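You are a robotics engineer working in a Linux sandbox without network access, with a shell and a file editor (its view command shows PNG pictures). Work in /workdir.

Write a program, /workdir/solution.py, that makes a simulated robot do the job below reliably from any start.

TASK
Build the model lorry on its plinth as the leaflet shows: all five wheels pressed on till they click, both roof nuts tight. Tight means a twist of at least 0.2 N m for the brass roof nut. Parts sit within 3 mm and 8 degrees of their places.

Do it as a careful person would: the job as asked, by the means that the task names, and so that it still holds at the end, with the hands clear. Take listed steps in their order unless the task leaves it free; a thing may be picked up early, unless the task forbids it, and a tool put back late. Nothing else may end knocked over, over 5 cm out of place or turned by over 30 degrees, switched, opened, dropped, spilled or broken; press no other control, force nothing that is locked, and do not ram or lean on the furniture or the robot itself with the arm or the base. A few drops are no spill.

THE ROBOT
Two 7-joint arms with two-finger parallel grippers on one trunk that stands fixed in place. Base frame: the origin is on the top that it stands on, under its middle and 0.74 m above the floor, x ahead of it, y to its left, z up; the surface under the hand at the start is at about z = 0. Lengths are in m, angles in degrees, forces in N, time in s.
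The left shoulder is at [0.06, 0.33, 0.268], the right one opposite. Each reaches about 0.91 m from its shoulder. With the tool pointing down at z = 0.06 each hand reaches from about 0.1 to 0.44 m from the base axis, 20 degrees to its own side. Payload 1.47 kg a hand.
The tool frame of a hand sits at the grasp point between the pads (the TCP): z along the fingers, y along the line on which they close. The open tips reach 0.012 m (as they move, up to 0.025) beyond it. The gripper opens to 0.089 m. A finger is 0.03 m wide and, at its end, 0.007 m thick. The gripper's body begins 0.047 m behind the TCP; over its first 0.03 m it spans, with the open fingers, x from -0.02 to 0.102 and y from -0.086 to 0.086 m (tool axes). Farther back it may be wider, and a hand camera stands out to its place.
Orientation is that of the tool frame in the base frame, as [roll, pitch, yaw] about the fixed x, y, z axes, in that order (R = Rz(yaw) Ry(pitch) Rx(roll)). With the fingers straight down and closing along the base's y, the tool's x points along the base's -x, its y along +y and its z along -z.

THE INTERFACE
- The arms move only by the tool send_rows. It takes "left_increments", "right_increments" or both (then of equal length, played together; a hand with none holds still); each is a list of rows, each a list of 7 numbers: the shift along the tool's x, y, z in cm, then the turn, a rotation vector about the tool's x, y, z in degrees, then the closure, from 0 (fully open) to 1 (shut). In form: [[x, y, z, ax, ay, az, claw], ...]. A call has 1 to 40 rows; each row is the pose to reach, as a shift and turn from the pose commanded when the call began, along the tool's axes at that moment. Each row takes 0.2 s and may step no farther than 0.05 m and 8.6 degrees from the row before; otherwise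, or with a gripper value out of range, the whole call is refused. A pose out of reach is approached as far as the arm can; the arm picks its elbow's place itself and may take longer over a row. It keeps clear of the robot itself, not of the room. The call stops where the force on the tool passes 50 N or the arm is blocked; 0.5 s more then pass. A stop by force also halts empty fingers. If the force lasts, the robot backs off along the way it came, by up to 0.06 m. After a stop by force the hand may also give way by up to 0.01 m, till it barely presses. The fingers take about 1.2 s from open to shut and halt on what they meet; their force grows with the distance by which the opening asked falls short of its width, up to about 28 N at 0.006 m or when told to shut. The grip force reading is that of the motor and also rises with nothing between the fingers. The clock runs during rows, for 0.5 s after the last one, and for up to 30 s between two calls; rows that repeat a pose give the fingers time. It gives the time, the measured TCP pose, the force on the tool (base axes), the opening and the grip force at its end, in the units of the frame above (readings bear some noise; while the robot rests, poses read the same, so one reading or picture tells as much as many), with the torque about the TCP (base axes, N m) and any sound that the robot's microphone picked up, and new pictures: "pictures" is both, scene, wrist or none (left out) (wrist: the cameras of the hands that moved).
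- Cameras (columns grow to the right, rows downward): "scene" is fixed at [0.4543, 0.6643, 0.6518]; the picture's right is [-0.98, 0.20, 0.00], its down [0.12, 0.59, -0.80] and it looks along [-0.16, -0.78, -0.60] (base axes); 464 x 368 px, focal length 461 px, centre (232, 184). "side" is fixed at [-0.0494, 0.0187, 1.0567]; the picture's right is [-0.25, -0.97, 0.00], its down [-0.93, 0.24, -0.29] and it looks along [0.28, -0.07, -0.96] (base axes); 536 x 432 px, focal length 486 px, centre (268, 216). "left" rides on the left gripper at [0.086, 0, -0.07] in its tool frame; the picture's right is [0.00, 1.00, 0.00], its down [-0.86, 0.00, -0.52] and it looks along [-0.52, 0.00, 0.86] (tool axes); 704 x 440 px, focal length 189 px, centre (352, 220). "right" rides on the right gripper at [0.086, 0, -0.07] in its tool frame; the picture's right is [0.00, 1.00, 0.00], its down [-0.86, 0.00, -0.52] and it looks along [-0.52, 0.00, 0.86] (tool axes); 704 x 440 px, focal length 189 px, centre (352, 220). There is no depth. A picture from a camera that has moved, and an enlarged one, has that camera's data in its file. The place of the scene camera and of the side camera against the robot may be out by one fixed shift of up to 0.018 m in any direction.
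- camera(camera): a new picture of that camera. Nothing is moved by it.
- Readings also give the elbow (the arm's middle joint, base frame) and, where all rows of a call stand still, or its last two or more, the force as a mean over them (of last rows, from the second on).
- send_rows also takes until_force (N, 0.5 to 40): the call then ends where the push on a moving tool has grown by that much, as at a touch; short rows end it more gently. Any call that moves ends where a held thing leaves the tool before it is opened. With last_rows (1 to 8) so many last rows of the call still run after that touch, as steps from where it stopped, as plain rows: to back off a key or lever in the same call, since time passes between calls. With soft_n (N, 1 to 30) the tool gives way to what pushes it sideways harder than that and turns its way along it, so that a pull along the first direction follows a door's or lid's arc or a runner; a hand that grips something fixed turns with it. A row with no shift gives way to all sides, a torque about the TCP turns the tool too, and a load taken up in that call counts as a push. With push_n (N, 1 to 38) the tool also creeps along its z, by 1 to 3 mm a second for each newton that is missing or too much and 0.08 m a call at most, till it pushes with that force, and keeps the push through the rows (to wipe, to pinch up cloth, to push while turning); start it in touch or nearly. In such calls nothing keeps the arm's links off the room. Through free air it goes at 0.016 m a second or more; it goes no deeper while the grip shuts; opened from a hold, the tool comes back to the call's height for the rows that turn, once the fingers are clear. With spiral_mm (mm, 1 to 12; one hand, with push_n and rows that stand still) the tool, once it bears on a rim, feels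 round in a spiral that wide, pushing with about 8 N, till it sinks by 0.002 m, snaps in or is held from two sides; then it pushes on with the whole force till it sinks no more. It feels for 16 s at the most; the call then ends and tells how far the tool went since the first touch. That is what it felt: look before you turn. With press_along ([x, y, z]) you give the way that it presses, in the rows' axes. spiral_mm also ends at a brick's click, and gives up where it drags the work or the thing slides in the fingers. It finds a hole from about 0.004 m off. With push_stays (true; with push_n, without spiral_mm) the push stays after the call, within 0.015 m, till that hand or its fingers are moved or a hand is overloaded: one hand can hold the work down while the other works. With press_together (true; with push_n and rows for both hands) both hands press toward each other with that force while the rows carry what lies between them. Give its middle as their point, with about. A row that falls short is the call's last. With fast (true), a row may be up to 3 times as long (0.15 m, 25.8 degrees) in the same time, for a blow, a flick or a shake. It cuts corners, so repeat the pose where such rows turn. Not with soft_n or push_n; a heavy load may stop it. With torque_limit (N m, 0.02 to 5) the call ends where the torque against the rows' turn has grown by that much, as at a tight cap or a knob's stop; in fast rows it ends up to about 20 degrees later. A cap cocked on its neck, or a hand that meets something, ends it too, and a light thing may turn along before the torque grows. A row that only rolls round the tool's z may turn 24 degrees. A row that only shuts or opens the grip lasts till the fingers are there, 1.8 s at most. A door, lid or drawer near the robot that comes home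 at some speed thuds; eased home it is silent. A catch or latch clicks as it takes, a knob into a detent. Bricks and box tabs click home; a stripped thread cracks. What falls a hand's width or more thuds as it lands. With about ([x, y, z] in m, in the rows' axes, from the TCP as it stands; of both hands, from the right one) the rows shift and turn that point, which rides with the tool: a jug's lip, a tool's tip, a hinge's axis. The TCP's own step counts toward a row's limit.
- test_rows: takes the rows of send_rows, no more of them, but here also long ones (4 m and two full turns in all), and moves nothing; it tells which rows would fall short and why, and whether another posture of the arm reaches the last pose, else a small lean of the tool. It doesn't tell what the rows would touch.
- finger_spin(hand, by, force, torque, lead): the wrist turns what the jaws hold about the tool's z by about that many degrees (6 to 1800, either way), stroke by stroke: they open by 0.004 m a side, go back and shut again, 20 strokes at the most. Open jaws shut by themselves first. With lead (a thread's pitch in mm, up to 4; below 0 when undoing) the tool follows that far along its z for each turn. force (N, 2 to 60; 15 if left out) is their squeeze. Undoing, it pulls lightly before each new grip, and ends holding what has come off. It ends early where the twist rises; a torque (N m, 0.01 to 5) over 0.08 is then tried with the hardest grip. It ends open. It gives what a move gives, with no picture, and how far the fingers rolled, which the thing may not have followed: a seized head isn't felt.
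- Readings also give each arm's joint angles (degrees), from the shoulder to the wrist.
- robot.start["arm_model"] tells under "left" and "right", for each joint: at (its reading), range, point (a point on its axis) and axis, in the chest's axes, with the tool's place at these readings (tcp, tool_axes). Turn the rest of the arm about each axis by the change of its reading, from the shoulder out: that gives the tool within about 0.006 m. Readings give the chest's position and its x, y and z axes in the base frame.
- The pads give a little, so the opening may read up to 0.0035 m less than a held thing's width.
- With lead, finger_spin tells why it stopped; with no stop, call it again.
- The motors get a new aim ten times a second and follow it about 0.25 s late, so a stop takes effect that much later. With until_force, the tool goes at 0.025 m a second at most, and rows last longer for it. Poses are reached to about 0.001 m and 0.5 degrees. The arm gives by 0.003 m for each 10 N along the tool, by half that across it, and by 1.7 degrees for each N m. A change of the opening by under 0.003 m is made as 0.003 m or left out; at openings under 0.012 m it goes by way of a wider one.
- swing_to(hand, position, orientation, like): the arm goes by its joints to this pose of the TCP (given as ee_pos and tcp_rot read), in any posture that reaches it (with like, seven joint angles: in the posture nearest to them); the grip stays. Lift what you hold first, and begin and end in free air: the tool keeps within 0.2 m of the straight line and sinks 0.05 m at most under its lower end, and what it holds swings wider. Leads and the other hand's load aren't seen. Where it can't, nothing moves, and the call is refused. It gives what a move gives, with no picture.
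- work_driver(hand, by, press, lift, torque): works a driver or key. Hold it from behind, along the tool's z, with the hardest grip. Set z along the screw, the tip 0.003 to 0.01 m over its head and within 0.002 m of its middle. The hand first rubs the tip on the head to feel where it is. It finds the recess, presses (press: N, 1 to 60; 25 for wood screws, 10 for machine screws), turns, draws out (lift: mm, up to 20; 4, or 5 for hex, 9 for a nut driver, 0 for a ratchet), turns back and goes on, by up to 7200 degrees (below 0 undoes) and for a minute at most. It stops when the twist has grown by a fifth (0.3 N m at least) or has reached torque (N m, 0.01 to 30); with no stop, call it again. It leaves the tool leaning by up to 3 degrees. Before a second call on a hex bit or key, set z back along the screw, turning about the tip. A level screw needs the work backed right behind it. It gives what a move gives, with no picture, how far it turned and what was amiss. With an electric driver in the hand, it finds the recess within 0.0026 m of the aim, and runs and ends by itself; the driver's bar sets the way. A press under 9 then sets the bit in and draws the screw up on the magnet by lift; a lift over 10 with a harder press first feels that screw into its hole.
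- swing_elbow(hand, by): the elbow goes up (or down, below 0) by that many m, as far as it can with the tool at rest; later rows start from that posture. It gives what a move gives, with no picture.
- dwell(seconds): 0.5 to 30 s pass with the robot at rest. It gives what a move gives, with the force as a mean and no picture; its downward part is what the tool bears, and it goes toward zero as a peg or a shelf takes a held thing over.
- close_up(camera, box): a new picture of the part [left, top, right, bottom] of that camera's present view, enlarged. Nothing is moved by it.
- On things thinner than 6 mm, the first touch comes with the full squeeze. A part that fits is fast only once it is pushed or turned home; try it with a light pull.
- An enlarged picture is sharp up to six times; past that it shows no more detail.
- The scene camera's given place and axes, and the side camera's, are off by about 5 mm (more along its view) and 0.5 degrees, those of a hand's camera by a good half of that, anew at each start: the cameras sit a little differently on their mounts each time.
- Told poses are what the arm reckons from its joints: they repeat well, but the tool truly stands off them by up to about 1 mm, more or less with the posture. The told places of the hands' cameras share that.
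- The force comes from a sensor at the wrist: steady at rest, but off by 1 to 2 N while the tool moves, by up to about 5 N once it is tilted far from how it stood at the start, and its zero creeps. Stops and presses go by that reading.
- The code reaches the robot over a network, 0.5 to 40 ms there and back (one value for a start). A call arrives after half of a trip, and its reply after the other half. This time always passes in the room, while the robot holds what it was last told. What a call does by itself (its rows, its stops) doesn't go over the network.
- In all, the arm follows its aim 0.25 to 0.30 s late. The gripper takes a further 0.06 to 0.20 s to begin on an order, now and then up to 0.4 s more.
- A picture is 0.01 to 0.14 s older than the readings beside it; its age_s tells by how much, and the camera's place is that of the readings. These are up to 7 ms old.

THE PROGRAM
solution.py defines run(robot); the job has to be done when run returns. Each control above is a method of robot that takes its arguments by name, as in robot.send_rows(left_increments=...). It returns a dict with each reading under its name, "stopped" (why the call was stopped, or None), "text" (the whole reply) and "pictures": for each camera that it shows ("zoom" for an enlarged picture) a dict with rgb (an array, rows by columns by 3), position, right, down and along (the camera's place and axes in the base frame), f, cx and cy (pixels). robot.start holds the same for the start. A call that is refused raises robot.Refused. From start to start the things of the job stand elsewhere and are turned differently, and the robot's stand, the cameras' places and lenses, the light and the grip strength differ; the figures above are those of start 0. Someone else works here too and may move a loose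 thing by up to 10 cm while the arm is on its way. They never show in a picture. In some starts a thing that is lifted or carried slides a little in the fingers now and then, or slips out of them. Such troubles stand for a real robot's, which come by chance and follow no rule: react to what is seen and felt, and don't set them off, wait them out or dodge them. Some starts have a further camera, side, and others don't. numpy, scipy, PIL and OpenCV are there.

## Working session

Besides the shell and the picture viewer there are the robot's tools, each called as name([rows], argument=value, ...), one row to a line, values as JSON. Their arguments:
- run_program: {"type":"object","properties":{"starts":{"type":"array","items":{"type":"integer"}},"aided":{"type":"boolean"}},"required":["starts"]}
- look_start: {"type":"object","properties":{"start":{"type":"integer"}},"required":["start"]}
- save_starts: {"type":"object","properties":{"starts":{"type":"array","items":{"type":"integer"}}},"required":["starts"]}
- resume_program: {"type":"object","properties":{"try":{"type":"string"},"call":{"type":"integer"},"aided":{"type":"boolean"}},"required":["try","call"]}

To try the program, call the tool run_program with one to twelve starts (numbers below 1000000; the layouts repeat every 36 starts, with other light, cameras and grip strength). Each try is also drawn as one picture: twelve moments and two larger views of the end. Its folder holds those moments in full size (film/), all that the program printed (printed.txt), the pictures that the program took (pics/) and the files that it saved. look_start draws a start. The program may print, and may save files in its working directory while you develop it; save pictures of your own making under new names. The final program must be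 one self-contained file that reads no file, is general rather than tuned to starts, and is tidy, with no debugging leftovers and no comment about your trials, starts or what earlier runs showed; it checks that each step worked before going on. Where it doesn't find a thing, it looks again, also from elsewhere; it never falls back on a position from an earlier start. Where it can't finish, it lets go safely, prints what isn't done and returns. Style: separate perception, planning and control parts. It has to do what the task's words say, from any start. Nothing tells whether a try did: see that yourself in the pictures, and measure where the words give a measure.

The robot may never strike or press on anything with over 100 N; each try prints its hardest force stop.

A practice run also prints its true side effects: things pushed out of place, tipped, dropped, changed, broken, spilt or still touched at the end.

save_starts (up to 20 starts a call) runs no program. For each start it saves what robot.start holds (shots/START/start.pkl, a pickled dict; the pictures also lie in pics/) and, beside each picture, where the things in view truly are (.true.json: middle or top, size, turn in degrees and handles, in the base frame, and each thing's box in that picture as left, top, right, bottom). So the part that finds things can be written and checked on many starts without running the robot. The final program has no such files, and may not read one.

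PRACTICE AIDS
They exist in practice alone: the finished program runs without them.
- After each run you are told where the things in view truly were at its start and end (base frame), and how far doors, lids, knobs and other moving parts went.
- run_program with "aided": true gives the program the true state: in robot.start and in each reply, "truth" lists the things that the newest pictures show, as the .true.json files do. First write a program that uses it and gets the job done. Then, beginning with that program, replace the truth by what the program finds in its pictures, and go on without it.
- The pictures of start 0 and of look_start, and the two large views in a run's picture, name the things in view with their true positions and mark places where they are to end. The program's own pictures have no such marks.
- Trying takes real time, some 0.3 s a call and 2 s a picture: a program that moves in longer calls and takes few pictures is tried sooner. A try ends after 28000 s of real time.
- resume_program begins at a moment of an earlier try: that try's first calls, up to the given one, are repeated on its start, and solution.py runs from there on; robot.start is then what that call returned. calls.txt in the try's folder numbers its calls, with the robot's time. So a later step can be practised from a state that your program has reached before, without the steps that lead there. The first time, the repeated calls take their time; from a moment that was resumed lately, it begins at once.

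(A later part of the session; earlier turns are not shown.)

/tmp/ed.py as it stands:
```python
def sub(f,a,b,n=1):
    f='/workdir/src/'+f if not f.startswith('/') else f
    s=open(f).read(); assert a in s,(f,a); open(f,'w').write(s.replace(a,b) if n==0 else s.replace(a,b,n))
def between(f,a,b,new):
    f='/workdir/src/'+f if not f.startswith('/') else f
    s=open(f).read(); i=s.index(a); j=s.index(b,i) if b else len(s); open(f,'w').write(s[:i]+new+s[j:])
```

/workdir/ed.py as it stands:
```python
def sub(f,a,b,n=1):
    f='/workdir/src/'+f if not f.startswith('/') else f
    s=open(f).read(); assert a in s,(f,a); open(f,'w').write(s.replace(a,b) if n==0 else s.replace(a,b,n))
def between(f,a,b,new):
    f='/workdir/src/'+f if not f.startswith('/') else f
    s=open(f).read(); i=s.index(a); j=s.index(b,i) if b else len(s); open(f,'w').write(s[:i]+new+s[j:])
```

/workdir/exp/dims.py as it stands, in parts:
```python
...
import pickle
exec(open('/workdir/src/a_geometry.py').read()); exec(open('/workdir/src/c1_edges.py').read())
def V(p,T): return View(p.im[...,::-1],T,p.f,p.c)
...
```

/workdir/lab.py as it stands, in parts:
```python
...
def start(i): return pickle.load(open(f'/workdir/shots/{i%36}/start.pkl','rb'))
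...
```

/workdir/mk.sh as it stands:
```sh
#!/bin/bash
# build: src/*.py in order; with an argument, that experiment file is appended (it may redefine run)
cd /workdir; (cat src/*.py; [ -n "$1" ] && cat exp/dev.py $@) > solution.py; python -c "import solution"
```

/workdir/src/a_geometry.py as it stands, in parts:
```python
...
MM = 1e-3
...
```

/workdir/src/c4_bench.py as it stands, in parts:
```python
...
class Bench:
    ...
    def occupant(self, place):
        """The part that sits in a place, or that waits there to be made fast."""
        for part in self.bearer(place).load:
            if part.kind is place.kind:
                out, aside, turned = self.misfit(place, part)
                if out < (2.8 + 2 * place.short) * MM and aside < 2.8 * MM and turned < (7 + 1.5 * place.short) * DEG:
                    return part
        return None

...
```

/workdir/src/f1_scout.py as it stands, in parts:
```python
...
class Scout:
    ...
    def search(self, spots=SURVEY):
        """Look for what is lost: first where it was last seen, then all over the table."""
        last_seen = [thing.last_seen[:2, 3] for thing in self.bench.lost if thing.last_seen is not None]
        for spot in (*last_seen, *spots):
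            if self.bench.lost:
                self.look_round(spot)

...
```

run_program(starts=[0], aided=true)

```text
start 0: the program ran to its end; ended at 9 s after 4 calls; force stops 0; side effects: none; picture: runs/028_start0/film.png
truly, at the start (base frame, m): lorry chassis middle [0.337, -0.117, 0.067], turned -72.0 degrees; small clockwork unit middle [0.314, 0.139, 0.019], turned -55.0 degrees; teal bonnet middle [0.391, 0.124, 0.016], turned 150.0 degrees; brass radiator middle [0.444, 0.222, 0.021], turned 47.0 degrees; red cab seat middle [0.261, 0.249, 0.02], turned 74.0 degrees; cream cab roof middle [0.573, -0.429, 0.005], turned 75.0 degrees; wooden load bed middle [0.443, -0.483, 0.025], turned -22.0 degrees; teal sideboard middle [0.284, -0.322, 0.024], turned -97.0 degrees; teal sideboard middle [0.32, -0.326, 0.024], turned -97.0 degrees; cream tailboard middle [0.356, -0.331, 0.024], turned -97.0 degrees; lorry wheel middle [0.136, 0.125, 0.026], turned -95.0 degrees; lorry wheel middle [0.13, 0.049, 0.026], turned -95.0 degrees; lorry wheel middle [0.182, 0.121, 0.026], turned -95.0 degrees; lorry wheel middle [0.175, 0.045, 0.026], turned -95.0 degrees; steering wheel middle [0.151, -0.14, 0.005], turned 17.0 degrees; brass roof nut middle [0.274, -0.514, 0.007], turned -177.0 degrees
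truly, at the end (base frame, m): lorry chassis middle [0.337, -0.117, 0.067], turned -72.0 degrees; small clockwork unit middle [0.314, 0.139, 0.019], turned -55.0 degrees; teal bonnet middle [0.391, 0.124, 0.016], turned 150.0 degrees; brass radiator middle [0.444, 0.222, 0.021], turned 47.0 degrees; red cab seat middle [0.261, 0.249, 0.02], turned 74.0 degrees; cream cab roof middle [0.573, -0.429, 0.005], turned 75.0 degrees; wooden load bed middle [0.443, -0.483, 0.025], turned -22.0 degrees; teal sideboard middle [0.284, -0.322, 0.024], turned -97.0 degrees; teal sideboard middle [0.32, -0.326, 0.024], turned -97.0 degrees; cream tailboard middle [0.356, -0.331, 0.024], turned -97.0 degrees; lorry wheel middle [0.136, 0.125, 0.026], turned -95.0 degrees; lorry wheel middle [0.13, 0.049, 0.026], turned -95.0 degrees; lorry wheel middle [0.182, 0.121, 0.026], turned -95.0 degrees; lorry wheel middle [0.175, 0.045, 0.026], turned -95.0 degrees; steering wheel middle [0.151, -0.14, 0.005], turned 17.0 degrees; brass roof nut middle [0.274, -0.514, 0.007], turned -177.0 degrees
    return _nx.concatenate(arrs, 0, dtype=dtype, casting=casting)
           ~~~~~~~~~~~~~~~^^^^^^^^^^^^^^^^^^^^^^^^^^^^^^^^^^^^^^^
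ValueError: need at least one array to concatenate
```

```bash
cd /workdir && f=$(find runs/028_start0 -name log.txt); tail -22 $f | cut -c1-200; cat /tmp/f/*.txt
```

```text
    fit = find_mount(view, self.tool, self.opening)
  File "solution.py", line 945, in find_mount
    fit = track(view, draw_finger_edges(opening), tool, spread, tool[:3, :3], 3.5 * MM, enough=0.9)
  File "solution.py", line 922, in track
    doubts = spread * np.repeat([1, shape.radius], 3) / reach
                                    ^^^^^^^^^^^^
    val = self.func(instance)
  File "solution.py", line 191, in radius
    return np.linalg.norm(self.corners - self.middle, axis=1).max()
                          ^^^^^^^^^^^^
    val = self.func(instance)
  File "solution.py", line 183, in corners
    return np.vstack(self.hulls)
           ~~~~~~~~~^^^^^^^^^^^^
    return _nx.concatenate(arrs, 0, dtype=dtype, casting=casting)
           ~~~~~~~~~~~~~~~^^^^^^^^^^^^^^^^^^^^^^^^^^^^^^^^^^^^^^^
ValueError: need at least one array to concatenate

4 END real 9 fitted 0
```

```bash
cd /workdir && python - <<'E'
from ed import *
sub('a_geometry.py',"return np.vstack(self.hulls)","return np.vstack(self.hulls or [self.points])")
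E
./mk.sh exp/j0.py; pip list 2>/dev/null | grep -i -E "pyflakes|pylint|ruff|flake8|pycodestyle|vulture"; cat /tmp/f/*.txt
```

```text
026_start1 SHIFT(52,70,-24 l 40s) r r r l15 {r21f 1.7 0} r45(2.5) r r r r r l15 l^ r45^(2.8) r r rf 59s
5 SHIFT(18,0,-12 r 29s) r r r15 l r r r r15f^(2.9) r r r r r r r 55s
```

run_program(starts=[0], aided=true)

```text
start 0: the program ran to its end; ended at 461 s after 354 calls; force stops 0; side effects: none; picture: runs/029_start0/film.png
truly, at the start (base frame, m): lorry chassis middle [0.337, -0.117, 0.067], turned -72.0 degrees; small clockwork unit middle [0.314, 0.139, 0.019], turned -55.0 degrees; teal bonnet middle [0.391, 0.124, 0.016], turned 150.0 degrees; brass radiator middle [0.444, 0.222, 0.021], turned 47.0 degrees; red cab seat middle [0.261, 0.249, 0.02], turned 74.0 degrees; cream cab roof middle [0.573, -0.429, 0.005], turned 75.0 degrees; wooden load bed middle [0.443, -0.483, 0.025], turned -22.0 degrees; teal sideboard middle [0.284, -0.322, 0.024], turned -97.0 degrees; teal sideboard middle [0.32, -0.326, 0.024], turned -97.0 degrees; cream tailboard middle [0.356, -0.331, 0.024], turned -97.0 degrees; lorry wheel middle [0.136, 0.125, 0.026], turned -95.0 degrees; lorry wheel middle [0.13, 0.049, 0.026], turned -95.0 degrees; lorry wheel middle [0.182, 0.121, 0.026], turned -95.0 degrees; lorry wheel middle [0.175, 0.045, 0.026], turned -95.0 degrees; steering wheel middle [0.151, -0.14, 0.005], turned 17.0 degrees; brass roof nut middle [0.274, -0.514, 0.007], turned -177.0 degrees
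truly, at the end (base frame, m): lorry chassis middle [0.332, -0.116, 0.067], turned -70.0 degrees; small clockwork unit middle [0.314, 0.139, 0.019], turned -55.0 degrees; teal bonnet middle [0.391, 0.124, 0.016], turned 150.0 degrees; brass radiator middle [0.444, 0.222, 0.021], turned 47.0 degrees; red cab seat middle [0.261, 0.249, 0.02], turned 74.0 degrees; cream cab roof middle [0.573, -0.429, 0.005], turned 75.0 degrees; wooden load bed middle [0.443, -0.483, 0.025], turned -22.0 degrees; teal sideboard middle [0.284, -0.322, 0.024], turned -97.0 degrees; teal sideboard middle [0.32, -0.326, 0.024], turned -97.0 degrees; cream tailboard middle [0.356, -0.331, 0.024], turned -97.0 degrees; lorry wheel middle [0.265, -0.052, 0.045], turned 110.0 degrees; lorry wheel middle [0.13, 0.049, 0.026], turned -95.0 degrees; lorry wheel middle [0.182, 0.121, 0.026], turned -95.0 degrees; lorry wheel middle [0.175, 0.045, 0.026], turned -95.0 degrees; steering wheel middle [0.151, -0.14, 0.005], turned 17.0 degrees; brass roof nut middle [0.274, -0.514, 0.007], turned -177.0 degrees
At the wheel: the wheel has not clicked.
At the wheel: the wheel has not clicked.
At the wheel: the wheel has not clicked.
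At the wheel: the wheel has not clicked.
At the wheel: the wheel has not clicked.
At the wheel: the wheel has not clicked.
At the wheel: the wheel has not clicked.
At the wheel: the wheel has not clicked.
At the wheel: the wheel has not clicked.
At the wheel: the wheel has not clicked.
At the wheel: the wheel has not clicked.
At the wheel: the wheel has not clicked.
At the wheel: the wheel has not clicked.
At the wheel: the wheel has not clicked.
Not done: wheel, wheel, wheel, clockwork unit, radiator, bonnet, steering wheel, seat, load bed, tailboard, sideboard, sideboard, roof, nut, nut.
```

```bash
cd /workdir && f=$(find runs/029_start0 -name log.txt); echo $f; head -150 $f | cut -c1-170; cat /tmp/f/*.txt
```

```text
runs/029_start0/log.txt
4 mount [-1.  -3.4  0.4 -0.  -0.1  0.1] 0.92
6   identify 0.86 bonnet [392. 124.   0.] [0. 0. 1.] | 0.19 clockwork unit
7   identify 0.6 clockwork unit [315. 139.   0.] [0. 0. 1.] | 0.1 seat
8   identify 0.34 steering wheel [ 151. -139.    0.] [0. 0. 1.] | 0.0 chassis
9   identify 0.56 wheel rack [156.  85.   0.] [0. 0. 1.] | 0.09 board rack
10   identify 0.46 steering wheel [ 152. -139.    0.] [0. 0. 1.] | 0.0 chassis
13   identify 0.68 radiator [444. 221.  -0.] [0. 0. 1.] | 0.33 seat
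14   identify 0.48 seat [262. 248.   0.] [0. 0. 1.] | 0.0 chassis
25 mount [-1.6 -1.6  1.5 -0.   0.1  0.3] 0.96
27   identify 0.82 load bed [ 444. -485.   -0.] [0. 0. 1.] | 0.17 roof
28   identify 0.54 nut [ 274. -514.    0.] [0. 0. 1.] | 0.0 chassis
29   identify 0.59 roof [ 574. -430.    0.] [0. 0. 1.] | 0.0 chassis
30   identify 0.62 nut [ 133. -438.    0.] [0. 0. 1.] | 0.0 chassis
31   identify 0.67 board rack [ 321. -327.   -0.] [0. 0. 1.] | 0.0 chassis
32   identify 0.73 chassis [ 338. -118.   56.] [0. 0. 1.] |
36 STEP 0 wheel clock 37.0 real 65
36   plan wheel [136. 125.  26.] to chassis w 43.3 tip [ 0. -8.  8.] total 0.48 right lean 0 [ 80   0   0 120   0  60  84] cost 0.06 ret 0.00 sweep 0
42     measure wheel support 0.58 missing 0.000 [-0.4 -0.3 -0.  -0.  -0.3 -0.1] err [ 0.1 -0.2 -0.5]
45     grip 43.6 (43.3) 26.9
46   put right lean 0 [  54  -24    0  143    0   61 -144] cost 0.26 ret 0.00 sweep 0
51     measure wheel support 0.69 missing 0.000 [ 0.1  0.1  0.7  0.  -0.1  0. ] err [ 0.7 -0.3 -0.2]
51     measure chassis support 0.77 missing 0.000 [-1.2  0.2  0.1 -0.1 -0.1 -0.2] err [-0.1 -0.3 -0.7]
53     measure wheel support 0.63 missing 0.000 [-0.  -0.  -0.  -0.   0.   0.1] err [ 0.7 -0.   0.1]
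53     measure chassis support 0.62 missing 0.000 [ 0.2  0.5  0.2  0.1 -0.2  0.5] err [ 0.   0.2 -0.5]
56     measure wheel support 0.64 missing 0.000 [ 0.   0.  -0.  -0.   0.1  0. ] err [ 0.3  0.2 -0.3]
56     measure chassis support 0.59 missing 0.000 [ 0.2 -0.1 -0.4  0.1  0.1 -0.2] err [ 0.2  0.  -0.9]
56     out 10.0 aside 0.4 turn 0.2 F [-0.4  0.1 -0.9] 
60     measure chassis support 0.78 missing 0.000 [ 0.2 -0.3  0.3 -0.2  0.2 -0.1] err [ 0.4 -0.3 -0.6]
60     measure wheel support 0.62 missing 0.000 [-0.1  0.1 -0.5  0.9 -2.8  0.7] err [ 0.4 -0.2  0.4]
60   released out 5.8 aside 0.5 turn 3.1
60   put right lean 21 [ 58 -32   0 155 -20  43 -37] cost 0.05 ret 0.00 sweep 0
67     measure chassis support 0.75 missing 0.004 [-0.5  0.5 -0.2  0.1  0.1  0. ] err [-0.   0.2 -0.9]
70    ! send_rows None snap
71   squeezed 54.7 1 [1.6 0.2 1.2]
74     measure chassis support 0.77 missing 0.003 [ 0.1  0.  -0.1 -0.   0.  -0.1] err [ 0.1  0.2 -1. ]
74     measure wheel support 0.71 missing 0.000 [-0.3  0.5  0.6  0.1 -0.3  0.2] err [-0.6  0.4  0.6]
74   released out 0.1 aside 0.8 turn 0.4
74 STEP 1 wheel clock 96.9 real 164
74   put right lean 21 [ 42   5   0 112   9  82 -68] cost 0.01 ret 0.00 sweep 0
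81     measure chassis support 0.74 missing 0.001 [-0.2 -0.1  0.   0.1  0.1  0. ] err [-0.2  0.2 -0.7]
85   squeezed 54.4 0 [0.7 0.3 0. ]
88   squeezed 54.4 0 [-2.  -3.4  3.8]
91   squeezed 54.4 0 [-2.8 -0.8  1.5]
94     measure chassis support 0.69 missing 0.000 [-0.1  0.3  0.  -0.   0.   0.2] err [-0.3  0.4 -0.7]
94     measure wheel support 0.72 missing 0.000 [ 0.1 -0.3 -0.5 -0.2  0.6 -0.4] err [-0.   0.1  0.3]
94   released out -82.9 aside 0.2 turn 0.4
94 SETBACK the wheel has not clicked
94   put right lean 21 [ 42   5   0 112   9  82 112] cost 0.06 ret 0.00 sweep 0
101     measure chassis support 0.77 missing 0.000 [ 0.3 -0.6  0.  -0.  -0.3  0.1] err [-0.  -0.1 -0.7]
105   squeezed 54.4 0 [-2.6  0.   0.7]
108   squeezed 54.4 0 [-3.5 -0.4  1.3]
111   squeezed 54.4 0 [-2.2 -3.3  1.9]
114     measure chassis support 0.75 missing 0.000 [-0.3  0.3  0.2 -0.  -0.   0. ] err [-0.3  0.2 -0.5]
114     measure wheel support 0.71 missing 0.000 [-0.2  0.1 -0.1 -0.   0.   0.2] err [-0.2 -0.2 -0.2]
114   released out -83.1 aside 0.3 turn 0.4
114 SETBACK the wheel has not clicked
114   put right lean 21 [ 42   5   0 112   9  82 112] cost 0.80 ret 0.00 sweep 0
120     measure chassis support 0.77 missing 0.000 [-0.1 -0.1  0.1 -0.  -0.2 -0. ] err [-0.4  0.1 -0.6]
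124   squeezed 54.4 0 [-3.1  0.   1.9]
127   squeezed 54.4 0 [-2.4 -2.7  5.3]
130   squeezed 54.4 0 [-0.2 -0.3  3.2]
133     measure chassis support 0.75 missing 0.000 [-0.   0.  -0.2  0.1 -0.1 -0. ] err [-0.4  0.2 -0.8]
133     measure wheel support 0.69 missing 0.000 [-0.1 -0.  -0.2  0.  -0.1  0.1] err [-0.4 -0.2 -0.6]
133   released out -83.2 aside 0.4 turn 0.3
133 SETBACK the wheel has not clicked
133   put right lean 21 [ 42   5   0 112   9  82 -68] cost 0.86 ret 0.00 sweep 0
140     measure chassis support 0.73 missing 0.001 [-0.3  0.2  0.   0.1  0.  -0. ] err [-0.6  0.3 -0.7]
144   squeezed 54.4 0 [-1.8  1.1 -0.3]
147   squeezed 54.4 0 [-0.8 -0.4  0. ]
150   squeezed 54.4 0 [-2.6 -2.3  5.2]
153     measure chassis support 0.70 missing 0.000 [ 0.   0.1  0.2 -0.  -0.   0.1] err [ 0.4  0.4 -0.6]
153     measure wheel support 0.73 missing 0.000 [ 0.1 -0.3 -0.  -0.   0.1 -0.5] err [-0.6 -0.3  0. ]
153   released out -83.2 aside 0.3 turn 0.6
153 SETBACK the wheel has not clicked
153   put right lean 21 [ 42   5   0 112   9  82 -68] cost 1.60 ret 0.00 sweep 0
160     measure chassis support 0.73 missing 0.001 [-0.1 -0.1  0.   0.1  0.1 -0. ] err [ 0.3  0.3 -0.7]
164   squeezed 54.4 0 [-2.5 -1.1  1.8]
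167   squeezed 54.4 0 [-2.1  0.1  2.8]
170   squeezed 54.4 0 [-3.  -2.3  1.7]
173     measure chassis support 0.69 missing 0.000 [-0.1  0.2  0.2 -0.1  0.   0.1] err [ 0.2 -0.6 -0.5]
173     measure wheel support 0.74 missing 0.000 [-0.  -0.1 -0.1 -0.   0.1  0.2] err [ 0.1 -0.5  0. ]
173   released out -83.2 aside 0.3 turn 0.5
173 SETBACK the wheel has not clicked
173   put right lean 21 [ 42   5   0 112   9  82 112] cost 1.66 ret 0.00 sweep 0
180     measure chassis support 0.77 missing 0.000 [ 0.1 -0.2  0.2 -0.1 -0.3  0.1] err [ 0.3 -0.8 -0.5]
184   squeezed 54.4 0 [-3.3  0.2  1.2]
187   squeezed 54.4 0 [-1.1  0.1  1.1]
190   squeezed 54.4 0 [-2.6 -2.1  2. ]
193     measure chassis support 0.75 missing 0.000 [-0.   0.3  0.1  0.1 -0.   0.1] err [ 0.2 -0.5 -0.4]
193     measure wheel support 0.69 missing 0.000 [-0.1  0.5  0.1  0.  -0.1  0. ] err [-0.2 -0.2 -0.2]
193   released out -83.2 aside 0.4 turn 0.5
193 SETBACK the wheel has not clicked
193   put right lean 21 [ 42   5   0 112   9  82 112] cost 2.40 ret 0.00 sweep 0
199     measure chassis support 0.77 missing 0.000 [-0.4 -0.3  0.1 -0.1 -0.2 -0.1] err [-0.1 -0.8 -0.7]
203   squeezed 54.4 0 [-3.1  0.2  0.5]
206   squeezed 54.4 0 [-0.6 -1.2  2.2]
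209   squeezed 54.4 0 [-2.5 -1.   1.8]
212     measure chassis support 0.75 missing 0.000 [-0.   0.3 -0.1  0.1 -0.1  0.3] err [-0.2 -0.5 -0.8]
212     measure wheel support 0.69 missing 0.000 [-0.   0.  -0.1  0.  -0.1  0.1] err [ 0.2 -0.4 -0.6]
212   released out -83.2 aside 0.5 turn 0.3
212 SETBACK the wheel has not clicked
212   put right lean 21 [ 42   5   0 112   9  82 -68] cost 2.46 ret 0.00 sweep 0
219     measure chassis support 0.72 missing 0.002 [-0.5  0.3 -0.   0.1  0.  -0.1] err [-0.6 -0.3 -0.8]
223   squeezed 54.4 0 [-2.9  0.   0.8]
226   squeezed 54.4 0 [-1.6 -2.9  3. ]
229   squeezed 54.4 0 [-2.8 -1.4  2.4]
232     measure chassis support 0.71 missing 0.000 [-0.3  0.   0.2 -0.1  0.1  0.2] err [ 0.1 -0.2 -0.5]
232     measure wheel support 0.73 missing 0.000 [ 0.2 -0.4  0.1 -0.1  0.2 -0.1] err [-0.7  0.3  0.1]
232   released out -83.2 aside 0.2 turn 0.5
232 SETBACK the wheel has not clicked
232   put right lean 21 [ 43   5   0 112   9  82 -68] cost 3.20 ret 0.00 sweep 0
239     measure chassis support 0.71 missing 0.001 [ 0.  -0.1  0.   0.1 -0.   0. ] err [ 0.1 -0.4 -0.7]
243   squeezed 54.4 0 [-2.1 -2.   4.3]
246   squeezed 54.4 0 [-0.1  0.5 -0.3]
249   squeezed 54.4 0 [-0.3 -0.3  0.9]
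252     measure chassis support 0.71 missing 0.000 [-0.7  0.1  0.  -0.   0.1  0.2] err [-0.6 -0.3 -0.7]
252     measure wheel support 0.73 missing 0.000 [ 0.  -0.1 -0.1  0.  -0.1 -0.1] err [-0.6 -0.  -0. ]
252   released out -83.2 aside 0.3 turn 0.5
252 SETBACK the wheel has not clicked
252   put right lean 21 [ 43   5   0 113   9  82 111] cost 3.26 ret 0.00 sweep 0
259     measure chassis support 0.77 missing 0.000 [ 0.1 -0.1  0.2 -0.  -0.3  0.1] err [-0.5 -0.4 -0.5]
263   squeezed 54.4 0 [-2.7  0.4  0.5]
266   squeezed 54.4 0 [-1.5 -0.9  0.5]
269   squeezed 54.4 0 [-1.4 -3.2  3.5]
272     measure chassis support 0.75 missing 0.000 [-0.1  0.  -0.   0.  -0.   0.1] err [ 0.4 -0.4 -0.5]
272     measure wheel support 0.69 missing 0.000 [-0.1  0.5  0.2  0.  -0.   0. ] err [ 0.2  0.  -0.3]
272   released out -83.2 aside 0.4 turn 0.4
272 SETBACK the wheel has not clicked
272   put right lean 21 [ 43   5   0 113   8  82 111] cost 4.00 ret 0.00 sweep 0
278     measure chassis support 0.77 missing 0.000 [ 0.2 -0.2 -0.1  0.  -0.3  0. ] err [ 0.5 -0.6 -0.8]
282   squeezed 54.4 0 [-2.8  0.   0.9]
285   squeezed 54.4 0 [-2.7 -3.7  4.7]
288   squeezed 54.4 0 [-2.4 -0.4  1.7]
291     measure chassis support 0.75 missing 0.000 [-0.4  0.3  0.3 -0.  -0.   0.1] err [ 0.1 -0.3 -0.5]
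291     measure wheel support 0.69 missing 0.000 [-0.1  0.  -0.2  0.  -0.   0.1] err [-0.4  0.  -0.4]
291   released out -83.3 aside 0.5 turn 0.3
291 SETBACK the wheel has not clicked
291   put right lean 21 [ 43   5   0 113   8  82 -69] cost 4.06 ret 0.00 sweep 0
298     measure chassis support 0.73 missing 0.002 [-0.8  0.1 -0.1  0.1  0.  -0.1] err [-0.6 -0.2 -0.8]
302   squeezed 54.4 0 [-2.9 -0.7  1.1]
305   squeezed 54.4 0 [-2.1 -0.7  0.9]
308   squeezed 54.4 0 [-0.1  0.7 -0.2]
311     measure chassis support 0.70 missing 0.000 [-0.2 -0.   0.4  0.   0.   0.4] err [ 0.2 -0.2 -0.4]
311     measure wheel support 0.72 missing 0.000 [ 0.3 -0.4  0.1 -0.   0.  -0. ] err [-0.4  0.4  0.3]
311   released out -83.1 aside 0.2 turn 0.3
311 SETBACK the wheel has not clicked
311   put right lean 21 [ 43   5   0 113   8  82 -69] cost 4.80 ret 0.00 sweep 0
318     measure chassis support 0.73 missing 0.001 [-0.4  0.2  0.1  0.1  0.   0. ] err [-0.2 -0.  -0.7]
322   squeezed 54.4 0 [-1.4 -0.3  0. ]
325   squeezed 54.4 0 [-2.  -1.6  4.3]
026_start1 SHIFT(52,70,-24 l 40s) r r r l15 {r21f 1.7 0} r45(2.5) r r r r r l15 l^ r45^(2.8) r r rf 59s
026_start2 site 25s l15 [FAST] l r15 {r21f 1.7 0} r r15 r15 r45^>table(4.0) l r r15 r15 rf(2.2) r15f(3.0) r15f^(3.2) r r r 81s
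026_start3 SHIFT(-18,0,-0 r 2s) r r r l r15>table(2.7) r r30 r r r r r r15 r l rf l15^>table(3.6) l 44s
026_start4 SHIFT(18,35,-0 r 6s) r l {r21f 1.6 0} r r r r45 r15 r r rf^(2.4) r r r r r l 29s
026_start6 r r r r15 r r r60^>table(3.8) r r l r l15 l15 r15f>slot(5.9) l15 r r r 31s
026_start9 site 105s [NO wheel] [FAST] l r21 [FAST] r15 r60(3.4) r15(2.2) [NO bonnet] l15(2.6) [FAST] r30(2.5) r30 r15 r30 r15 r15(2.0) [NO nut] [FAST] [NO nut] [FAST] 216s
026_start10 SHIFT(-35,0,-0 r 16s) r r r r30^(2.9) r r r r60^>table(4.3) r r15 r l15 l30 l l l l15>table(3.4) l 98s
026_start14 SHIFT(35,35,-12 r 8s) r l r r15 r r r r r r r15 r15 r15 r r l 25s
026_start15 r r r r^ l60^>table(5.9) r r15 r15>table(3.4) r r r rf(2.4) l l15^ l60^>slot(6.6) l15^ [NO roof] l r^(2.2) 67s
026_start16 SHIFT(0,-18,-0 r 3s) r r r r r r r r r r15f^(3.5) r15 l15 r r r r 20s
5 SHIFT(18,0,-12 r 29s) r r r15 l r r r r15f^(2.9) r r r r r r r 55s
7 r15 rf rf l15 r r r r r r r r r r rf 69s
8 r r r r^ r r15 l l r r l15 l^ l45^(2.4) l15 l 40s
11 r r r^ r15(2.7) r r r r r r l l15^ l r r 28s
12 r r r l l l r l15 r r l l l l r 5s
13 r r r r15 r60^(2.4) r r r r r l l l15^ r r 33s
17 r r r r r r r r r rf(2.0) l15 l l l r 13s
18 r r r r r r15^(2.4) r r r^ r l15 l l r r 15s
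19 l15 r r r l r15^(2.3) l l l r r l l l l 60s
20 SHIFT(53,17,-0 l 60s) l l l l l l l l r^ r r r15 r r r 89s
21 r r r r r r l l l r l l l l r 8s
22 r r r r r l l r r l15^ l30^(2.3) r15f^(3.4) l60^>slot(8.7) r15f^(3.4) r r 51s
23 l r r r [NO clockwork unit] r r r rf^(2.2) rf r15 rf r30 r r 35s
25 r r r15 r^ l l l l l r15 l l15^ r45^(3.2) r r 43s
26 r r r r l l l l r r15 l l l15^ l l 14s
28 l15 r r r15^(2.0) r r60^(4.0) r r r r r l l l l 56s
29 r r r r r^ r l r l r l l l15^ l l 13s
30 SHIFT(0,18,12 l 15s) r15 r15 r r15^(2.2) l l15 l l l r l l l l l 69s
```

```bash
cd /workdir && python - <<'E'
from ed import *
sub('c4_bench.py',"if out < (2.8 + 2 * place.short) * MM and aside","if -4 * MM < out < (2.8 + 2 * place.short) * MM and aside")
E
cat > brief.py <<'E'
"""brief.py NNN [start] [-c n]: per start the steps' times and each setback with n lines before it"""
import sys,glob,re
a=sys.argv[1:]; n=int(a[a.index('-c')+1]) if '-c' in a else 0; m=int(a[a.index('-m')+1]) if '-m' in a else 5
pat=a[0]+'_start'+(a[1] if len(a)>1 and a[1].isdigit() else '*')
for f in sorted(glob.glob(f'/workdir/runs/{pat}/log.txt'),key=lambda f:int(re.search(r'start(\d+)',f)[1])):
    L=open(f).read().splitlines(); print('==',f.split('/')[-2],L[-1][:80]); step='-'; k=0
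    for i,l in enumerate(L):
        if ' STEP ' in l: step=' '.join(l.split()[2:4]); k=0
        if re.search('SETBACK|Error|REFUSED|thud|crack',l):
            k+=1
            if k<=m:
                for x in L[max(0,i-n):i]: print('      ',x[:150])
                print(f'  [{step}]',l[:150])
E
./mk.sh exp/j0.py; tail -n 7 /tmp/f/*.txt
```

```text
==> /tmp/f/a.txt <==
026_start4 SHIFT(18,35,-0 r 6s) r l {r21f 1.6 0} r r r r45 r15 r r rf^(2.4) r r r r r l 29s
026_start6 r r r r15 r r r60^>table(3.8) r r l r l15 l15 r15f>slot(5.9) l15 r r r 31s
026_start9 site 105s [NO wheel] [FAST] l r21 [FAST] r15 r60(3.4) r15(2.2) [NO bonnet] l15(2.6) [FAST] r30(2.5) r30 r15 r30 r15 r15(2.0) [NO nut] [FAST] [NO nut] [FAST] 216s
026_start10 SHIFT(-35,0,-0 r 16s) r r r r30^(2.9) r r r r60^>table(4.3) r r15 r l15 l30 l l l l15>table(3.4) l 98s
026_start14 SHIFT(35,35,-12 r 8s) r l r r15 r r r r r r r15 r15 r15 r r l 25s
026_start15 r r r r^ l60^>table(5.9) r r15 r15>table(3.4) r r r rf(2.4) l l15^ l60^>slot(6.6) l15^ [NO roof] l r^(2.2) 67s
026_start16 SHIFT(0,-18,-0 r 3s) r r r r r r r r r r15f^(3.5) r15 l15 r r r r 20s

==> /tmp/f/b.txt <==
22 r r r r r l l r r l15^ l30^(2.3) r15f^(3.4) l60^>slot(8.7) r15f^(3.4) r r 51s
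23 l r r r [NO clockwork unit] r r r rf^(2.2) rf r15 rf r30 r r 35s
25 r r r15 r^ l l l l l r15 l l15^ r45^(3.2) r r 43s
26 r r r r l l l l r r15 l l l15^ l l 14s
28 l15 r r r15^(2.0) r r60^(4.0) r r r r r l l l l 56s
29 r r r r r^ r l r l r l l l15^ l l 13s
30 SHIFT(0,18,12 l 15s) r15 r15 r r15^(2.2) l l15 l l l r l l l l l 69s
```

run_program(starts=[0,12,21,17], aided=true)

```text
start 0: the program ran to its end; ended at 662 s after 503 calls; force stops 0; side effects: none; picture: runs/030_start0/film.png
truly, at the start (base frame, m): lorry chassis middle [0.337, -0.117, 0.067], turned -72.0 degrees; small clockwork unit middle [0.314, 0.139, 0.019], turned -55.0 degrees; teal bonnet middle [0.391, 0.124, 0.016], turned 150.0 degrees; brass radiator middle [0.444, 0.222, 0.021], turned 47.0 degrees; red cab seat middle [0.261, 0.249, 0.02], turned 74.0 degrees; cream cab roof middle [0.573, -0.429, 0.005], turned 75.0 degrees; wooden load bed middle [0.443, -0.483, 0.025], turned -22.0 degrees; teal sideboard middle [0.284, -0.322, 0.024], turned -97.0 degrees; teal sideboard middle [0.32, -0.326, 0.024], turned -97.0 degrees; cream tailboard middle [0.356, -0.331, 0.024], turned -97.0 degrees; lorry wheel middle [0.136, 0.125, 0.026], turned -95.0 degrees; lorry wheel middle [0.13, 0.049, 0.026], turned -95.0 degrees; lorry wheel middle [0.182, 0.121, 0.026], turned -95.0 degrees; lorry wheel middle [0.175, 0.045, 0.026], turned -95.0 degrees; steering wheel middle [0.151, -0.14, 0.005], turned 17.0 degrees; brass roof nut middle [0.274, -0.514, 0.007], turned -177.0 degrees
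truly, at the end (base frame, m): lorry chassis middle [0.337, -0.117, 0.067], turned -72.0 degrees; small clockwork unit middle [0.314, 0.139, 0.019], turned -55.0 degrees; teal bonnet middle [0.392, 0.123, 0.016], turned 147.0 degrees; brass radiator middle [0.444, 0.222, 0.021], turned 47.0 degrees; red cab seat middle [0.261, 0.249, 0.02], turned 74.0 degrees; cream cab roof middle [0.573, -0.429, 0.005], turned 75.0 degrees; wooden load bed middle [0.443, -0.483, 0.025], turned -22.0 degrees; teal sideboard middle [0.284, -0.322, 0.024], turned -97.0 degrees; teal sideboard middle [0.32, -0.326, 0.024], turned -97.0 degrees; cream tailboard middle [0.356, -0.331, 0.024], turned -97.0 degrees; lorry wheel middle [0.272, -0.051, 0.045], turned 108.0 degrees; lorry wheel middle [0.313, -0.198, 0.045], turned 102.0 degrees; lorry wheel middle [0.351, -0.025, 0.045], turned 108.0 degrees; lorry wheel middle [0.365, 0.14, 0.018], turned -50.0 degrees; steering wheel middle [0.151, -0.14, 0.005], turned 17.0 degrees; brass roof nut middle [0.274, -0.514, 0.007], turned -177.0 degrees
At the wheel: the wheel is not where it was.
At the wheel: the left hand did not arrive: None.
At the wheel: the wheel is not as it was in the hand.
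At the wheel: the wheel is not as it was in the hand.
At the wheel: the wheel is not as it was in the hand.
At the wheel: the wheel is not as it was in the hand.
At the wheel: the wheel is not as it was in the hand.
At the wheel: the wheel is not as it was in the hand.
At the wheel: the wheel is not as it was in the hand.
At the wheel: the wheel is not as it was in the hand.
At the wheel: the wheel is not as it was in the hand.
At the wheel: the wheel is not as it was in the hand.
At the wheel: the wheel is not as it was in the hand.
At the wheel: the wheel is not as it was in the hand.
At the end: the wheel is not as it was in the hand.
At the end: the wheel is not as it was in the hand.
At the end: the wheel slipped from the left hand.
Not done: wheel, wheel, clockwork unit, radiator, bonnet, steering wheel, seat, load bed, tailboard, sideboard, sideboard, roof, nut, nut.

start 12: the program ran to its end; ended at 1461 s after 1141 calls; force stops 0; side effects: none; picture: runs/030_start12/film.png
truly, at the start (base frame, m): lorry chassis middle [0.279, -0.066, 0.067], turned -139.0 degrees; small clockwork unit middle [0.449, 0.226, 0.019], turned 164.0 degrees; teal bonnet middle [0.075, 0.075, 0.016], turned -91.0 degrees; brass radiator middle [0.561, 0.203, 0.021], turned 15.0 degrees; red cab seat middle [0.308, 0.295, 0.02], turned -35.0 degrees; cream cab roof middle [0.475, 0.025, 0.005], turned -86.0 degrees; wooden load bed middle [0.447, -0.293, 0.025], turned 113.0 degrees; teal sideboard middle [0.252, -0.256, 0.024], turned -111.0 degrees; teal sideboard middle [0.286, -0.268, 0.024], turned -111.0 degrees; cream tailboard middle [0.319, -0.281, 0.024], turned -111.0 degrees; lorry wheel middle [0.305, 0.198, 0.026], turned -106.0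 degrees; lorry wheel middle [0.284, 0.125, 0.026], turned -106.0 degrees; lorry wheel middle [0.349, 0.186, 0.026], turned -106.0 degrees; lorry wheel middle [0.328, 0.112, 0.026], turned -106.0 degrees; steering wheel middle [0.649, 0.27, 0.005], turned 150.0 degrees; brass roof nut middle [0.578, -0.364, 0.007], turned -142.0 degrees
truly, at the end (base frame, m): lorry chassis middle [0.279, -0.066, 0.067], turned -139.0 degrees; small clockwork unit middle [0.342, -0.012, 0.075], turned -140.0 degrees; teal bonnet middle [0.342, -0.012, 0.072], turned -139.0 degrees; brass radiator middle [0.362, 0.005, 0.077], turned 41.0 degrees; red cab seat middle [0.285, -0.061, 0.076], turned -140.0 degrees; cream cab roof middle [0.475, 0.025, 0.005], turned -86.0 degrees; wooden load bed middle [0.23, -0.108, 0.081], turned -140.0 degrees; teal sideboard middle [0.22, -0.087, 0.076], turned -140.0 degrees; teal sideboard middle [0.249, -0.122, 0.076], turned -140.0 degrees; cream tailboard middle [0.196, -0.136, 0.076], turned 130.0 degrees; lorry wheel middle [0.252, -0.143, 0.045], turned -139.0 degrees; lorry wheel middle [0.369, -0.044, 0.045], turned 41.0 degrees; lorry wheel middle [0.198, -0.08, 0.045], turned -139.0 degrees; lorry wheel middle [0.315, 0.019, 0.045], turned 41.0 degrees; steering wheel middle [0.312, -0.038, 0.093], turned -140.0 degrees; brass roof nut middle [0.578, -0.364, 0.007], turned -142.0 degrees
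At the steering wheel: no way for the left arm.
At the steering wheel: no way for the left arm.
At the steering wheel: no way for the left arm.
At the steering wheel: no way for the right arm.
At the roof: no roof can be brought to its place.
At the roof: no roof can be brought to its place.
At the roof: no roof can be brought to its place.
At the roof: no roof can be brought to its place.
At the roof: no roof can be brought to its place.
At the roof: no roof can be brought to its place.
At the roof: no roof can be brought to its place.
At the roof: no roof can be brought to its place.
At the roof: no roof can be brought to its place.
At the roof: no roof can be brought to its place.
At the roof: no roof can be brought to its place.
At the roof: no roof can be brought to its place.
At the roof: no roof can be brought to its place.
At the roof: no roof can be brought to its place.
Not done: roof, nut, nut.

start 21: the program ran to its end; ended at 1519 s after 1529 calls; force stops 0; side effects: none; picture: runs/030_start21/film.png
truly, at the start (base frame, m): lorry chassis middle [0.36, -0.05, 0.067], turned -90.0 degrees; small clockwork unit middle [0.102, 0.003, 0.019], turned 45.0 degrees; teal bonnet middle [0.503, 0.298, 0.016], turned -4.0 degrees; brass radiator middle [0.372, 0.16, 0.021], turned 133.0 degrees; red cab seat middle [0.468, 0.087, 0.02], turned 3.0 degrees; cream cab roof middle [0.189, -0.001, 0.005], turned -13.0 degrees; wooden load bed middle [0.477, -0.294, 0.025], turned -14.0 degrees; teal sideboard middle [0.252, -0.323, 0.024], turned -50.0 degrees; teal sideboard middle [0.279, -0.299, 0.024], turned -50.0 degrees; cream tailboard middle [0.307, -0.276, 0.024], turned -50.0 degrees; lorry wheel middle [0.26, 0.266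, 0.026], turned -101.0 degrees; lorry wheel middle [0.246, 0.191, 0.026], turned -101.0 degrees; lorry wheel middle [0.306, 0.257, 0.026], turned -101.0 degrees; lorry wheel middle [0.292, 0.182, 0.026], turned -101.0 degrees; steering wheel middle [0.254, 0.098, 0.005], turned -173.0 degrees; brass roof nut middle [0.436, -0.415, 0.007], turned 16.0 degrees
truly, at the end (base frame, m): lorry chassis middle [0.358, -0.05, 0.067], turned -91.0 degrees; small clockwork unit middle [0.102, 0.003, 0.019], turned 45.0 degrees; teal bonnet middle [0.503, 0.298, 0.016], turned -4.0 degrees; brass radiator middle [0.372, 0.16, 0.021], turned 133.0 degrees; red cab seat middle [0.468, 0.087, 0.02], turned 3.0 degrees; cream cab roof middle [0.189, -0.001, 0.005], turned -13.0 degrees; wooden load bed middle [0.477, -0.294, 0.025], turned -14.0 degrees; teal sideboard middle [0.252, -0.323, 0.024], turned -50.0 degrees; teal sideboard middle [0.279, -0.299, 0.024], turned -50.0 degrees; cream tailboard middle [0.307, -0.276, 0.024], turned -50.0 degrees; lorry wheel middle [0.406, -0.121, 0.044], turned 92.0 degrees; lorry wheel middle [0.316, -0.12, 0.045], turned 89.0 degrees; lorry wheel middle [0.401, 0.032, 0.045], turned -91.0 degrees; lorry wheel middle [0.318, 0.033, 0.045], turned -91.0 degrees; steering wheel middle [0.254, 0.098, 0.005], turned -173.0 degrees; brass roof nut middle [0.436, -0.415, 0.007], turned 16.0 degrees
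At the wheel: the wheel is not where it was.
At the wheel: no wheel can be brought to its place.
At the wheel: no wheel can be brought to its place.
At the wheel: no wheel can be brought to its place.
At the wheel: no wheel can be brought to its place.
At the wheel: no wheel can be brought to its place.
At the wheel: no wheel can be brought to its place.
At the wheel: no wheel can be brought to its place.
At the wheel: no wheel can be brought to its place.
At the wheel: no wheel can be brought to its place.
At the wheel: no wheel can be brought to its place.
At the wheel: no wheel can be brought to its place.
At the wheel: no wheel can be brought to its place.
At the wheel: no wheel can be brought to its place.
Not done: wheel, clockwork unit, radiator, bonnet, steering wheel, seat, load bed, tailboard, sideboard, sideboard, roof, nut, nut.

start 17: the program ran to its end; ended at 980 s after 733 calls; force stops 0; side effects: none; picture: runs/030_start17/film.png
truly, at the start (base frame, m): lorry chassis middle [0.385, -0.077, 0.067], turned -94.0 degrees; small clockwork unit middle [0.214, -0.066, 0.019], turned 54.0 degrees; teal bonnet middle [0.496, -0.012, 0.016], turned -105.0 degrees; brass radiator middle [0.079, 0.057, 0.021], turned -73.0 degrees; red cab seat middle [0.279, 0.028, 0.02], turned 17.0 degrees; cream cab roof middle [0.456, 0.12, 0.005], turned 105.0 degrees; wooden load bed middle [0.101, -0.111, 0.025], turned 96.0 degrees; teal sideboard middle [0.259, -0.317, 0.024], turned -86.0 degrees; teal sideboard middle [0.295, -0.315, 0.024], turned -86.0 degrees; cream tailboard middle [0.331, -0.312, 0.024], turned -86.0 degrees; lorry wheel middle [0.253, 0.268, 0.026], turned -99.0 degrees; lorry wheel middle [0.241, 0.193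, 0.026], turned -99.0 degrees; lorry wheel middle [0.298, 0.262, 0.026], turned -99.0 degrees; lorry wheel middle [0.287, 0.186, 0.026], turned -99.0 degrees; steering wheel middle [0.492, -0.165, 0.005], turned -88.0 degrees; brass roof nut middle [0.651, -0.32, 0.007], turned -89.0 degrees
truly, at the end (base frame, m): lorry chassis middle [0.368, -0.076, 0.067], turned -93.0 degrees; small clockwork unit middle [0.373, 0.007, 0.075], turned 87.0 degrees; teal bonnet middle [0.372, 0.007, 0.072], turned 87.0 degrees; brass radiator middle [0.373, 0.033, 0.077], turned -93.0 degrees; red cab seat middle [0.369, -0.069, 0.076], turned -93.0 degrees; cream cab roof middle [0.369, -0.049, 0.119], turned 177.0 degrees; wooden load bed middle [0.365, -0.14, 0.081], turned -93.0 degrees; teal sideboard middle [0.388, -0.136, 0.076], turned 87.0 degrees; teal sideboard middle [0.343, -0.133, 0.076], turned -93.0 degrees; cream tailboard middle [0.364, -0.184, 0.076], turned -3.0 degrees; lorry wheel middle [0.406, -0.148, 0.045], turned -93.0 degrees; lorry wheel middle [0.324, -0.144, 0.045], turned -93.0 degrees; lorry wheel middle [0.414, 0.004, 0.045], turned -93.0 degrees; lorry wheel middle [0.331, 0.008, 0.045], turned -93.0 degrees; steering wheel middle [0.37, -0.032, 0.093], turned -44.0 degrees; brass roof nut middle [0.396, -0.051, 0.13], turned 85.0 degrees
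At the bonnet: the bonnet slipped from the right hand.
At the nut: the right hand did not arrive: None.
At the nut: the chassis is not where it was.
The lorry is built.
```

```bash
cd /workdir && grep -v "measure chassis" runs/030_start0/log.txt | sed -n '28,100p' | cut -c1-150; tail -n 6 /tmp/f/*.txt | cut -c1-250
```

```text
71    ! send_rows None snap
72   squeezed 54.7 1 [1.2 3.1 0.2]
75     measure wheel support 0.70 missing 0.000 [-0.3  0.5  0.6  0.1 -0.3  0.2] err [-0.3  0.   0.8]
75   released out 0.1 aside 0.8 turn 0.3
75 STEP 1 wheel clock 109.7 real 221
75   plan wheel [182. 121.  26.] to chassis w 43.3 tip [ 0. -8.  8.] total 0.44 right lean 0 [ 76   0   0 120   0  60 -99] cost 0.03 ret 0.00 sweep 0
82     measure wheel support 0.61 missing 0.000 [ 0.2 -0.6 -0.   0.   0.2 -0.4] err [ 0.4 -0.2 -0.5]
85     grip 43.6 (43.3) 27.2
86   put right lean 0 [ 45  -6   0 127   0  59  28] cost 0.22 ret 0.00 sweep 0
91     measure wheel support 0.74 missing 0.000 [-0.1 -0.  -0.  -0.   0.   0. ] err [ 0.3 -0.7 -0.5]
93     measure wheel support 0.69 missing 0.000 [-0.  -0.   0.   0.  -0.   0.1] err [ 0.3  0.4 -0.5]
96     measure wheel support 0.66 missing 0.000 [-0.  0. -0. -0.  0. -0.] err [ 0.4 -0.6  0.3]
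96     out 9.6 aside 0.6 turn 0.6 F [ 0.1 -0.2  0. ] 
100     measure wheel support 0.41 missing 0.000 [ 0.4 -0.1 -1.2 -1.7  5.3  2.1] err [ 1.3  0.  -1.1]
100   released out 6.1 aside 1.5 turn 5.9
100   put right lean 21 [ 42   5   0 112   9  82 112] cost 0.03 ret 0.00 sweep 0
110    ! send_rows None snap
111   squeezed 54.4 1 [-1.1 -1.6  4.7]
114     measure wheel support 0.74 missing 0.000 [ 0.1  0.2  0.3 -0.1  0.2  0. ] err [ 0.1 -0.4  0.4]
114   released out 0.2 aside 0.3 turn 0.2
114 STEP 2 wheel clock 156.0 real 297
114   plan wheel [130.  50.  26.] to chassis w 43.3 tip [ 0. -8.  8.] total 0.57 left lean 0 [ 75 -35   0 151   0  64  70] cost 0.20 ret 0.00 sweep 0
124     measure wheel support 0.49 missing 0.000 [-0.4 -0.5 -0.  -0.  -0.3 -0.1] err [-0.5  0.  -0.5]
127     grip 43.6 (43.3) 27.6
128   put left lean 0 [ 65  23   0  90   0  67 -97] cost 0.06 ret 0.00 sweep 0
133     measure wheel support 0.61 missing 0.000 [ 0.2  0.1  0.7 -0.   0.  -0. ] err [ 0.3 -0.1 -0.8]
135     measure wheel support 0.57 missing 0.000 [-0. -0.  0. -0.  0.  0.] err [ 0.5 -0.2 -0.3]
138     measure wheel support 0.62 missing 0.000 [-0.   0.   0.1  0.  -0.   0. ] err [-0.2 -0.3  0. ]
138     out 9.3 aside 0.2 turn 0.4 F [-0.3  0.2 -0.5] 
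142     measure wheel support 0.34 missing 0.000 [ 0.   0.3  1.6  1.  -3.2 -0.4] err [-0.2 -0.2  2.5]
142 SETBACK the wheel is not where it was
148     measure wheel support 0.44 missing 0.000 [-0.5 -3.3 -0.   0.1 -0.3  4.8] err [-0.7 -3.8  0.9]
152     measure wheel support 0.35 missing 0.000 [ 0.1  0.6 -0.   0.1 -0.5  1.7] err [-0.1  0.1  0.9]
155     measure wheel support 0.51 missing 0.000 [-0.3 -3.8  0.   0.4 -1.3 -2.5] err [-0.5 -4.3  0.9]
160     measure wheel support 0.35 missing 0.020 [-0.5 -2.8  0.1  0.2 -0.5 -0.7] err [-0.7 -3.3  1. ]
175     measure wheel support 0.45 missing 0.000 [-0.6 -0.1 -0.  -0.1  0.3  0.9] err [-0.8 -0.6  0.9]
179     measure wheel support 0.39 missing 0.019 [-0.8 -2.7 -0.   0.1 -0.2  3. ] err [-1.  -3.2  0.9]
182     measure wheel support 0.40 missing 0.000 [-3.5  2.3  0.  -0.   0.1  2.4] err [-3.7  1.8  1. ]
187     measure wheel support 0.42 missing 0.000 [ 0.5  0.4 -0.   0.  -0.1  0.6] err [ 0.3 -0.1  0.9]
192     measure wheel support 0.45 missing 0.000 [-0.3  1.1  0.   0.1 -0.3 -0.4] err [-0.5  0.6  0.9]
196     measure wheel support 0.37 missing 0.000 [-1.1 -0.   0.   0.  -0.1 -0.9] err [-1.3 -0.5  0.9]
203     measure wheel support 0.26 missing 0.000 [-0.4  0.7 -0.   0.1 -0.4 -0.6] err [-0.6  0.2  0.9]
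210     measure wheel support 0.00 missing 0.000 [0. 0. 0. 0. 0. 0.] err [-0.2 -0.5  0.9]
213     measure wheel support 0.48 missing 0.005 [-0.4 -2.8 -0.1  0.2 -0.5  4.3] err [-0.6 -3.3  0.9]
221     measure wheel support 0.36 missing 0.000 [-3.5  0.2 -0.   0.1 -0.2 -4.1] err [-3.7 -0.3  0.9]
227     measure wheel support 0.40 missing 0.001 [-0.2 -2.3  0.   0.5 -1.5 -2.4] err [-0.5 -2.8  1. ]
236     measure wheel support 0.36 missing 0.000 [ 0.1  0.4 -0.   0.  -0.  -2.8] err [-0.2 -0.1  0.9]
240     measure wheel support 0.44 missing 0.000 [-0.2  2.1 -0.   0.  -0.  -1.7] err [-0.4  1.6  0.9]
244     measure wheel support 0.37 missing 0.000 [-0.8 -4.   0.1 -0.1  0.2  3.5] err [-1.  -4.5  1. ]
244   plan wheel [176.  46.  26.] to chassis w 43.3 tip [ 0. -8. -8.] total 0.44 left lean 0 [ 69 -32   0 149   0  63  64] cost 0.07 ret 0.00 sweep 0
252     measure wheel support 0.52 missing 0.000 [-0.5 -0.7  0.  -0.  -0.3 -0.1] err [ 0.2 -0.1 -0.5]
255     grip 43.6 (43.3) 27.4
256   put left lean 0 [65 23  0 90  0 67 83] cost 0.01 ret 0.00 sweep 0
261     measure wheel support 0.68 missing 0.000 [-0.1 -0.1 -0.3  0.1 -0.2  0. ] err [-0.7 -0.2  0.5]
262 SETBACK the left hand did not arrive: None
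269     measure wheel support 0.54 missing 0.000 [-3.   0.2 -0.   0.3 -0.8 -0.6] err [-2.6  0.1  0.8]
275     measure wheel support 0.39 missing 0.000 [-0.4  0.4 -0.   0.2 -0.5 -3.8] err [0.1 0.3 0.8]
282     measure wheel support 0.44 missing 0.000 [-1.4 -0.4 -0.   0.  -0.1 -0.1] err [-1.  -0.5  0.8]
292     measure wheel support 0.00 missing 0.000 [0. 0. 0. 0. 0. 0.] err [ 0.5 -0.1  0.8]
297     measure wheel support 0.47 missing 0.031 [-2.4 -0.7  0.   0.1 -0.4  4.1] err [-1.9 -0.9  0.8]
300    REFUSED swing_to [ 70. -28.   0. 122.   0.  86.  90.] it found no way there; nothing moved
300   refused
300    REFUSED swing_to [ 70. -28.   0. 122.   0.  86.  90.] it found no way there; nothing moved
300   refused
300    REFUSED swing_to [ 70. -28.   0. 122.   0.  86.  90.] it found no way there; nothing moved
300   refused
301    REFUSED swing_to [ 70. -28.   0. 122.   0.  86.  90.] it found no way there; nothing moved
301   refused
301   put left lean 0 [   7  -63   40  155   35   83 -162] cost 1.19 ret 0.00 sweep 0
306     measure wheel support 0.16 missing 0.128 [ 0.2 -0.1 -1.5  0.   0.5 -0. ] 
306     measure wheel support 0.20 missing 0.008 [-1.4  0.   9.8 -0.7 -8.8  0.2] err [-4.2  0.8 -4.8]
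306     measure wheel rack support 0.79 missing 0.000 [-0.6 -1.7 -0.3 -0.2 -0.2  0. ] 
306 SETBACK the wheel is not as it was in the hand
==> /tmp/f/a.txt <==
026_start10 SHIFT(-35,0,-0 r 16s) r r r r30^(2.9) r r r r60^>table(4.3) r r15 r l15 l30 l l l l15>table(3.4) l 98s
026_start14 SHIFT(35,35,-12 r 8s) r l r r15 r r r r r r r15 r15 r15 r r l 25s
026_start15 r r r r^ l60^>table(5.9) r r15 r15>table(3.4) r r r rf(2.4) l l15^ l60^>slot(6.6) l15^ [NO roof] l r^(2.2) 67s
026_start16 SHIFT(0,-18,-0 r 3s) r r r r r r r r r r15f^(3.5) r15 l15 r r r r 20s
026_start24 r r30(2.7) r60^(3.9) [NO wheel] r r r r l r l15 l30^ l60^>slot(5.9) l30^ r15(2.2) r r45>table(3.9) r 118s
026_start27 SHIFT(35,-87,48 rf 190s) r rf r15 r21 r30 r r r r r r r r r r r 277s

==> /tmp/f/b.txt <==
30 SHIFT(0,18,12 l 15s) r15 r15 r r15^(2.2) l l15 l l l r l l l l l 69s
31 SHIFT(17,18,12 l 13s) l15 r15 r r r r30 l15 l l l^ r l r r r 51s
32 r15 r15 r21 r15^(2.4) r r r r l r l l^ l15^ l l 112s
33 SHIFT(87,-52,-24 rf 83s) r r r15 r r r r r r15f^(3.2) r r15 r r r30 r 111s
34 r r15 r r r r l l l r r l l15 l r 76s
35 r r r r15 r r r l r r l l^ r45^(2.8) r l 33s
```

```bash
cd /workdir && export OMP_NUM_THREADS=1; timeout 300 python -m exp.show 030_start0 100 138 142 152 175 306
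```

```text
(no output)
```

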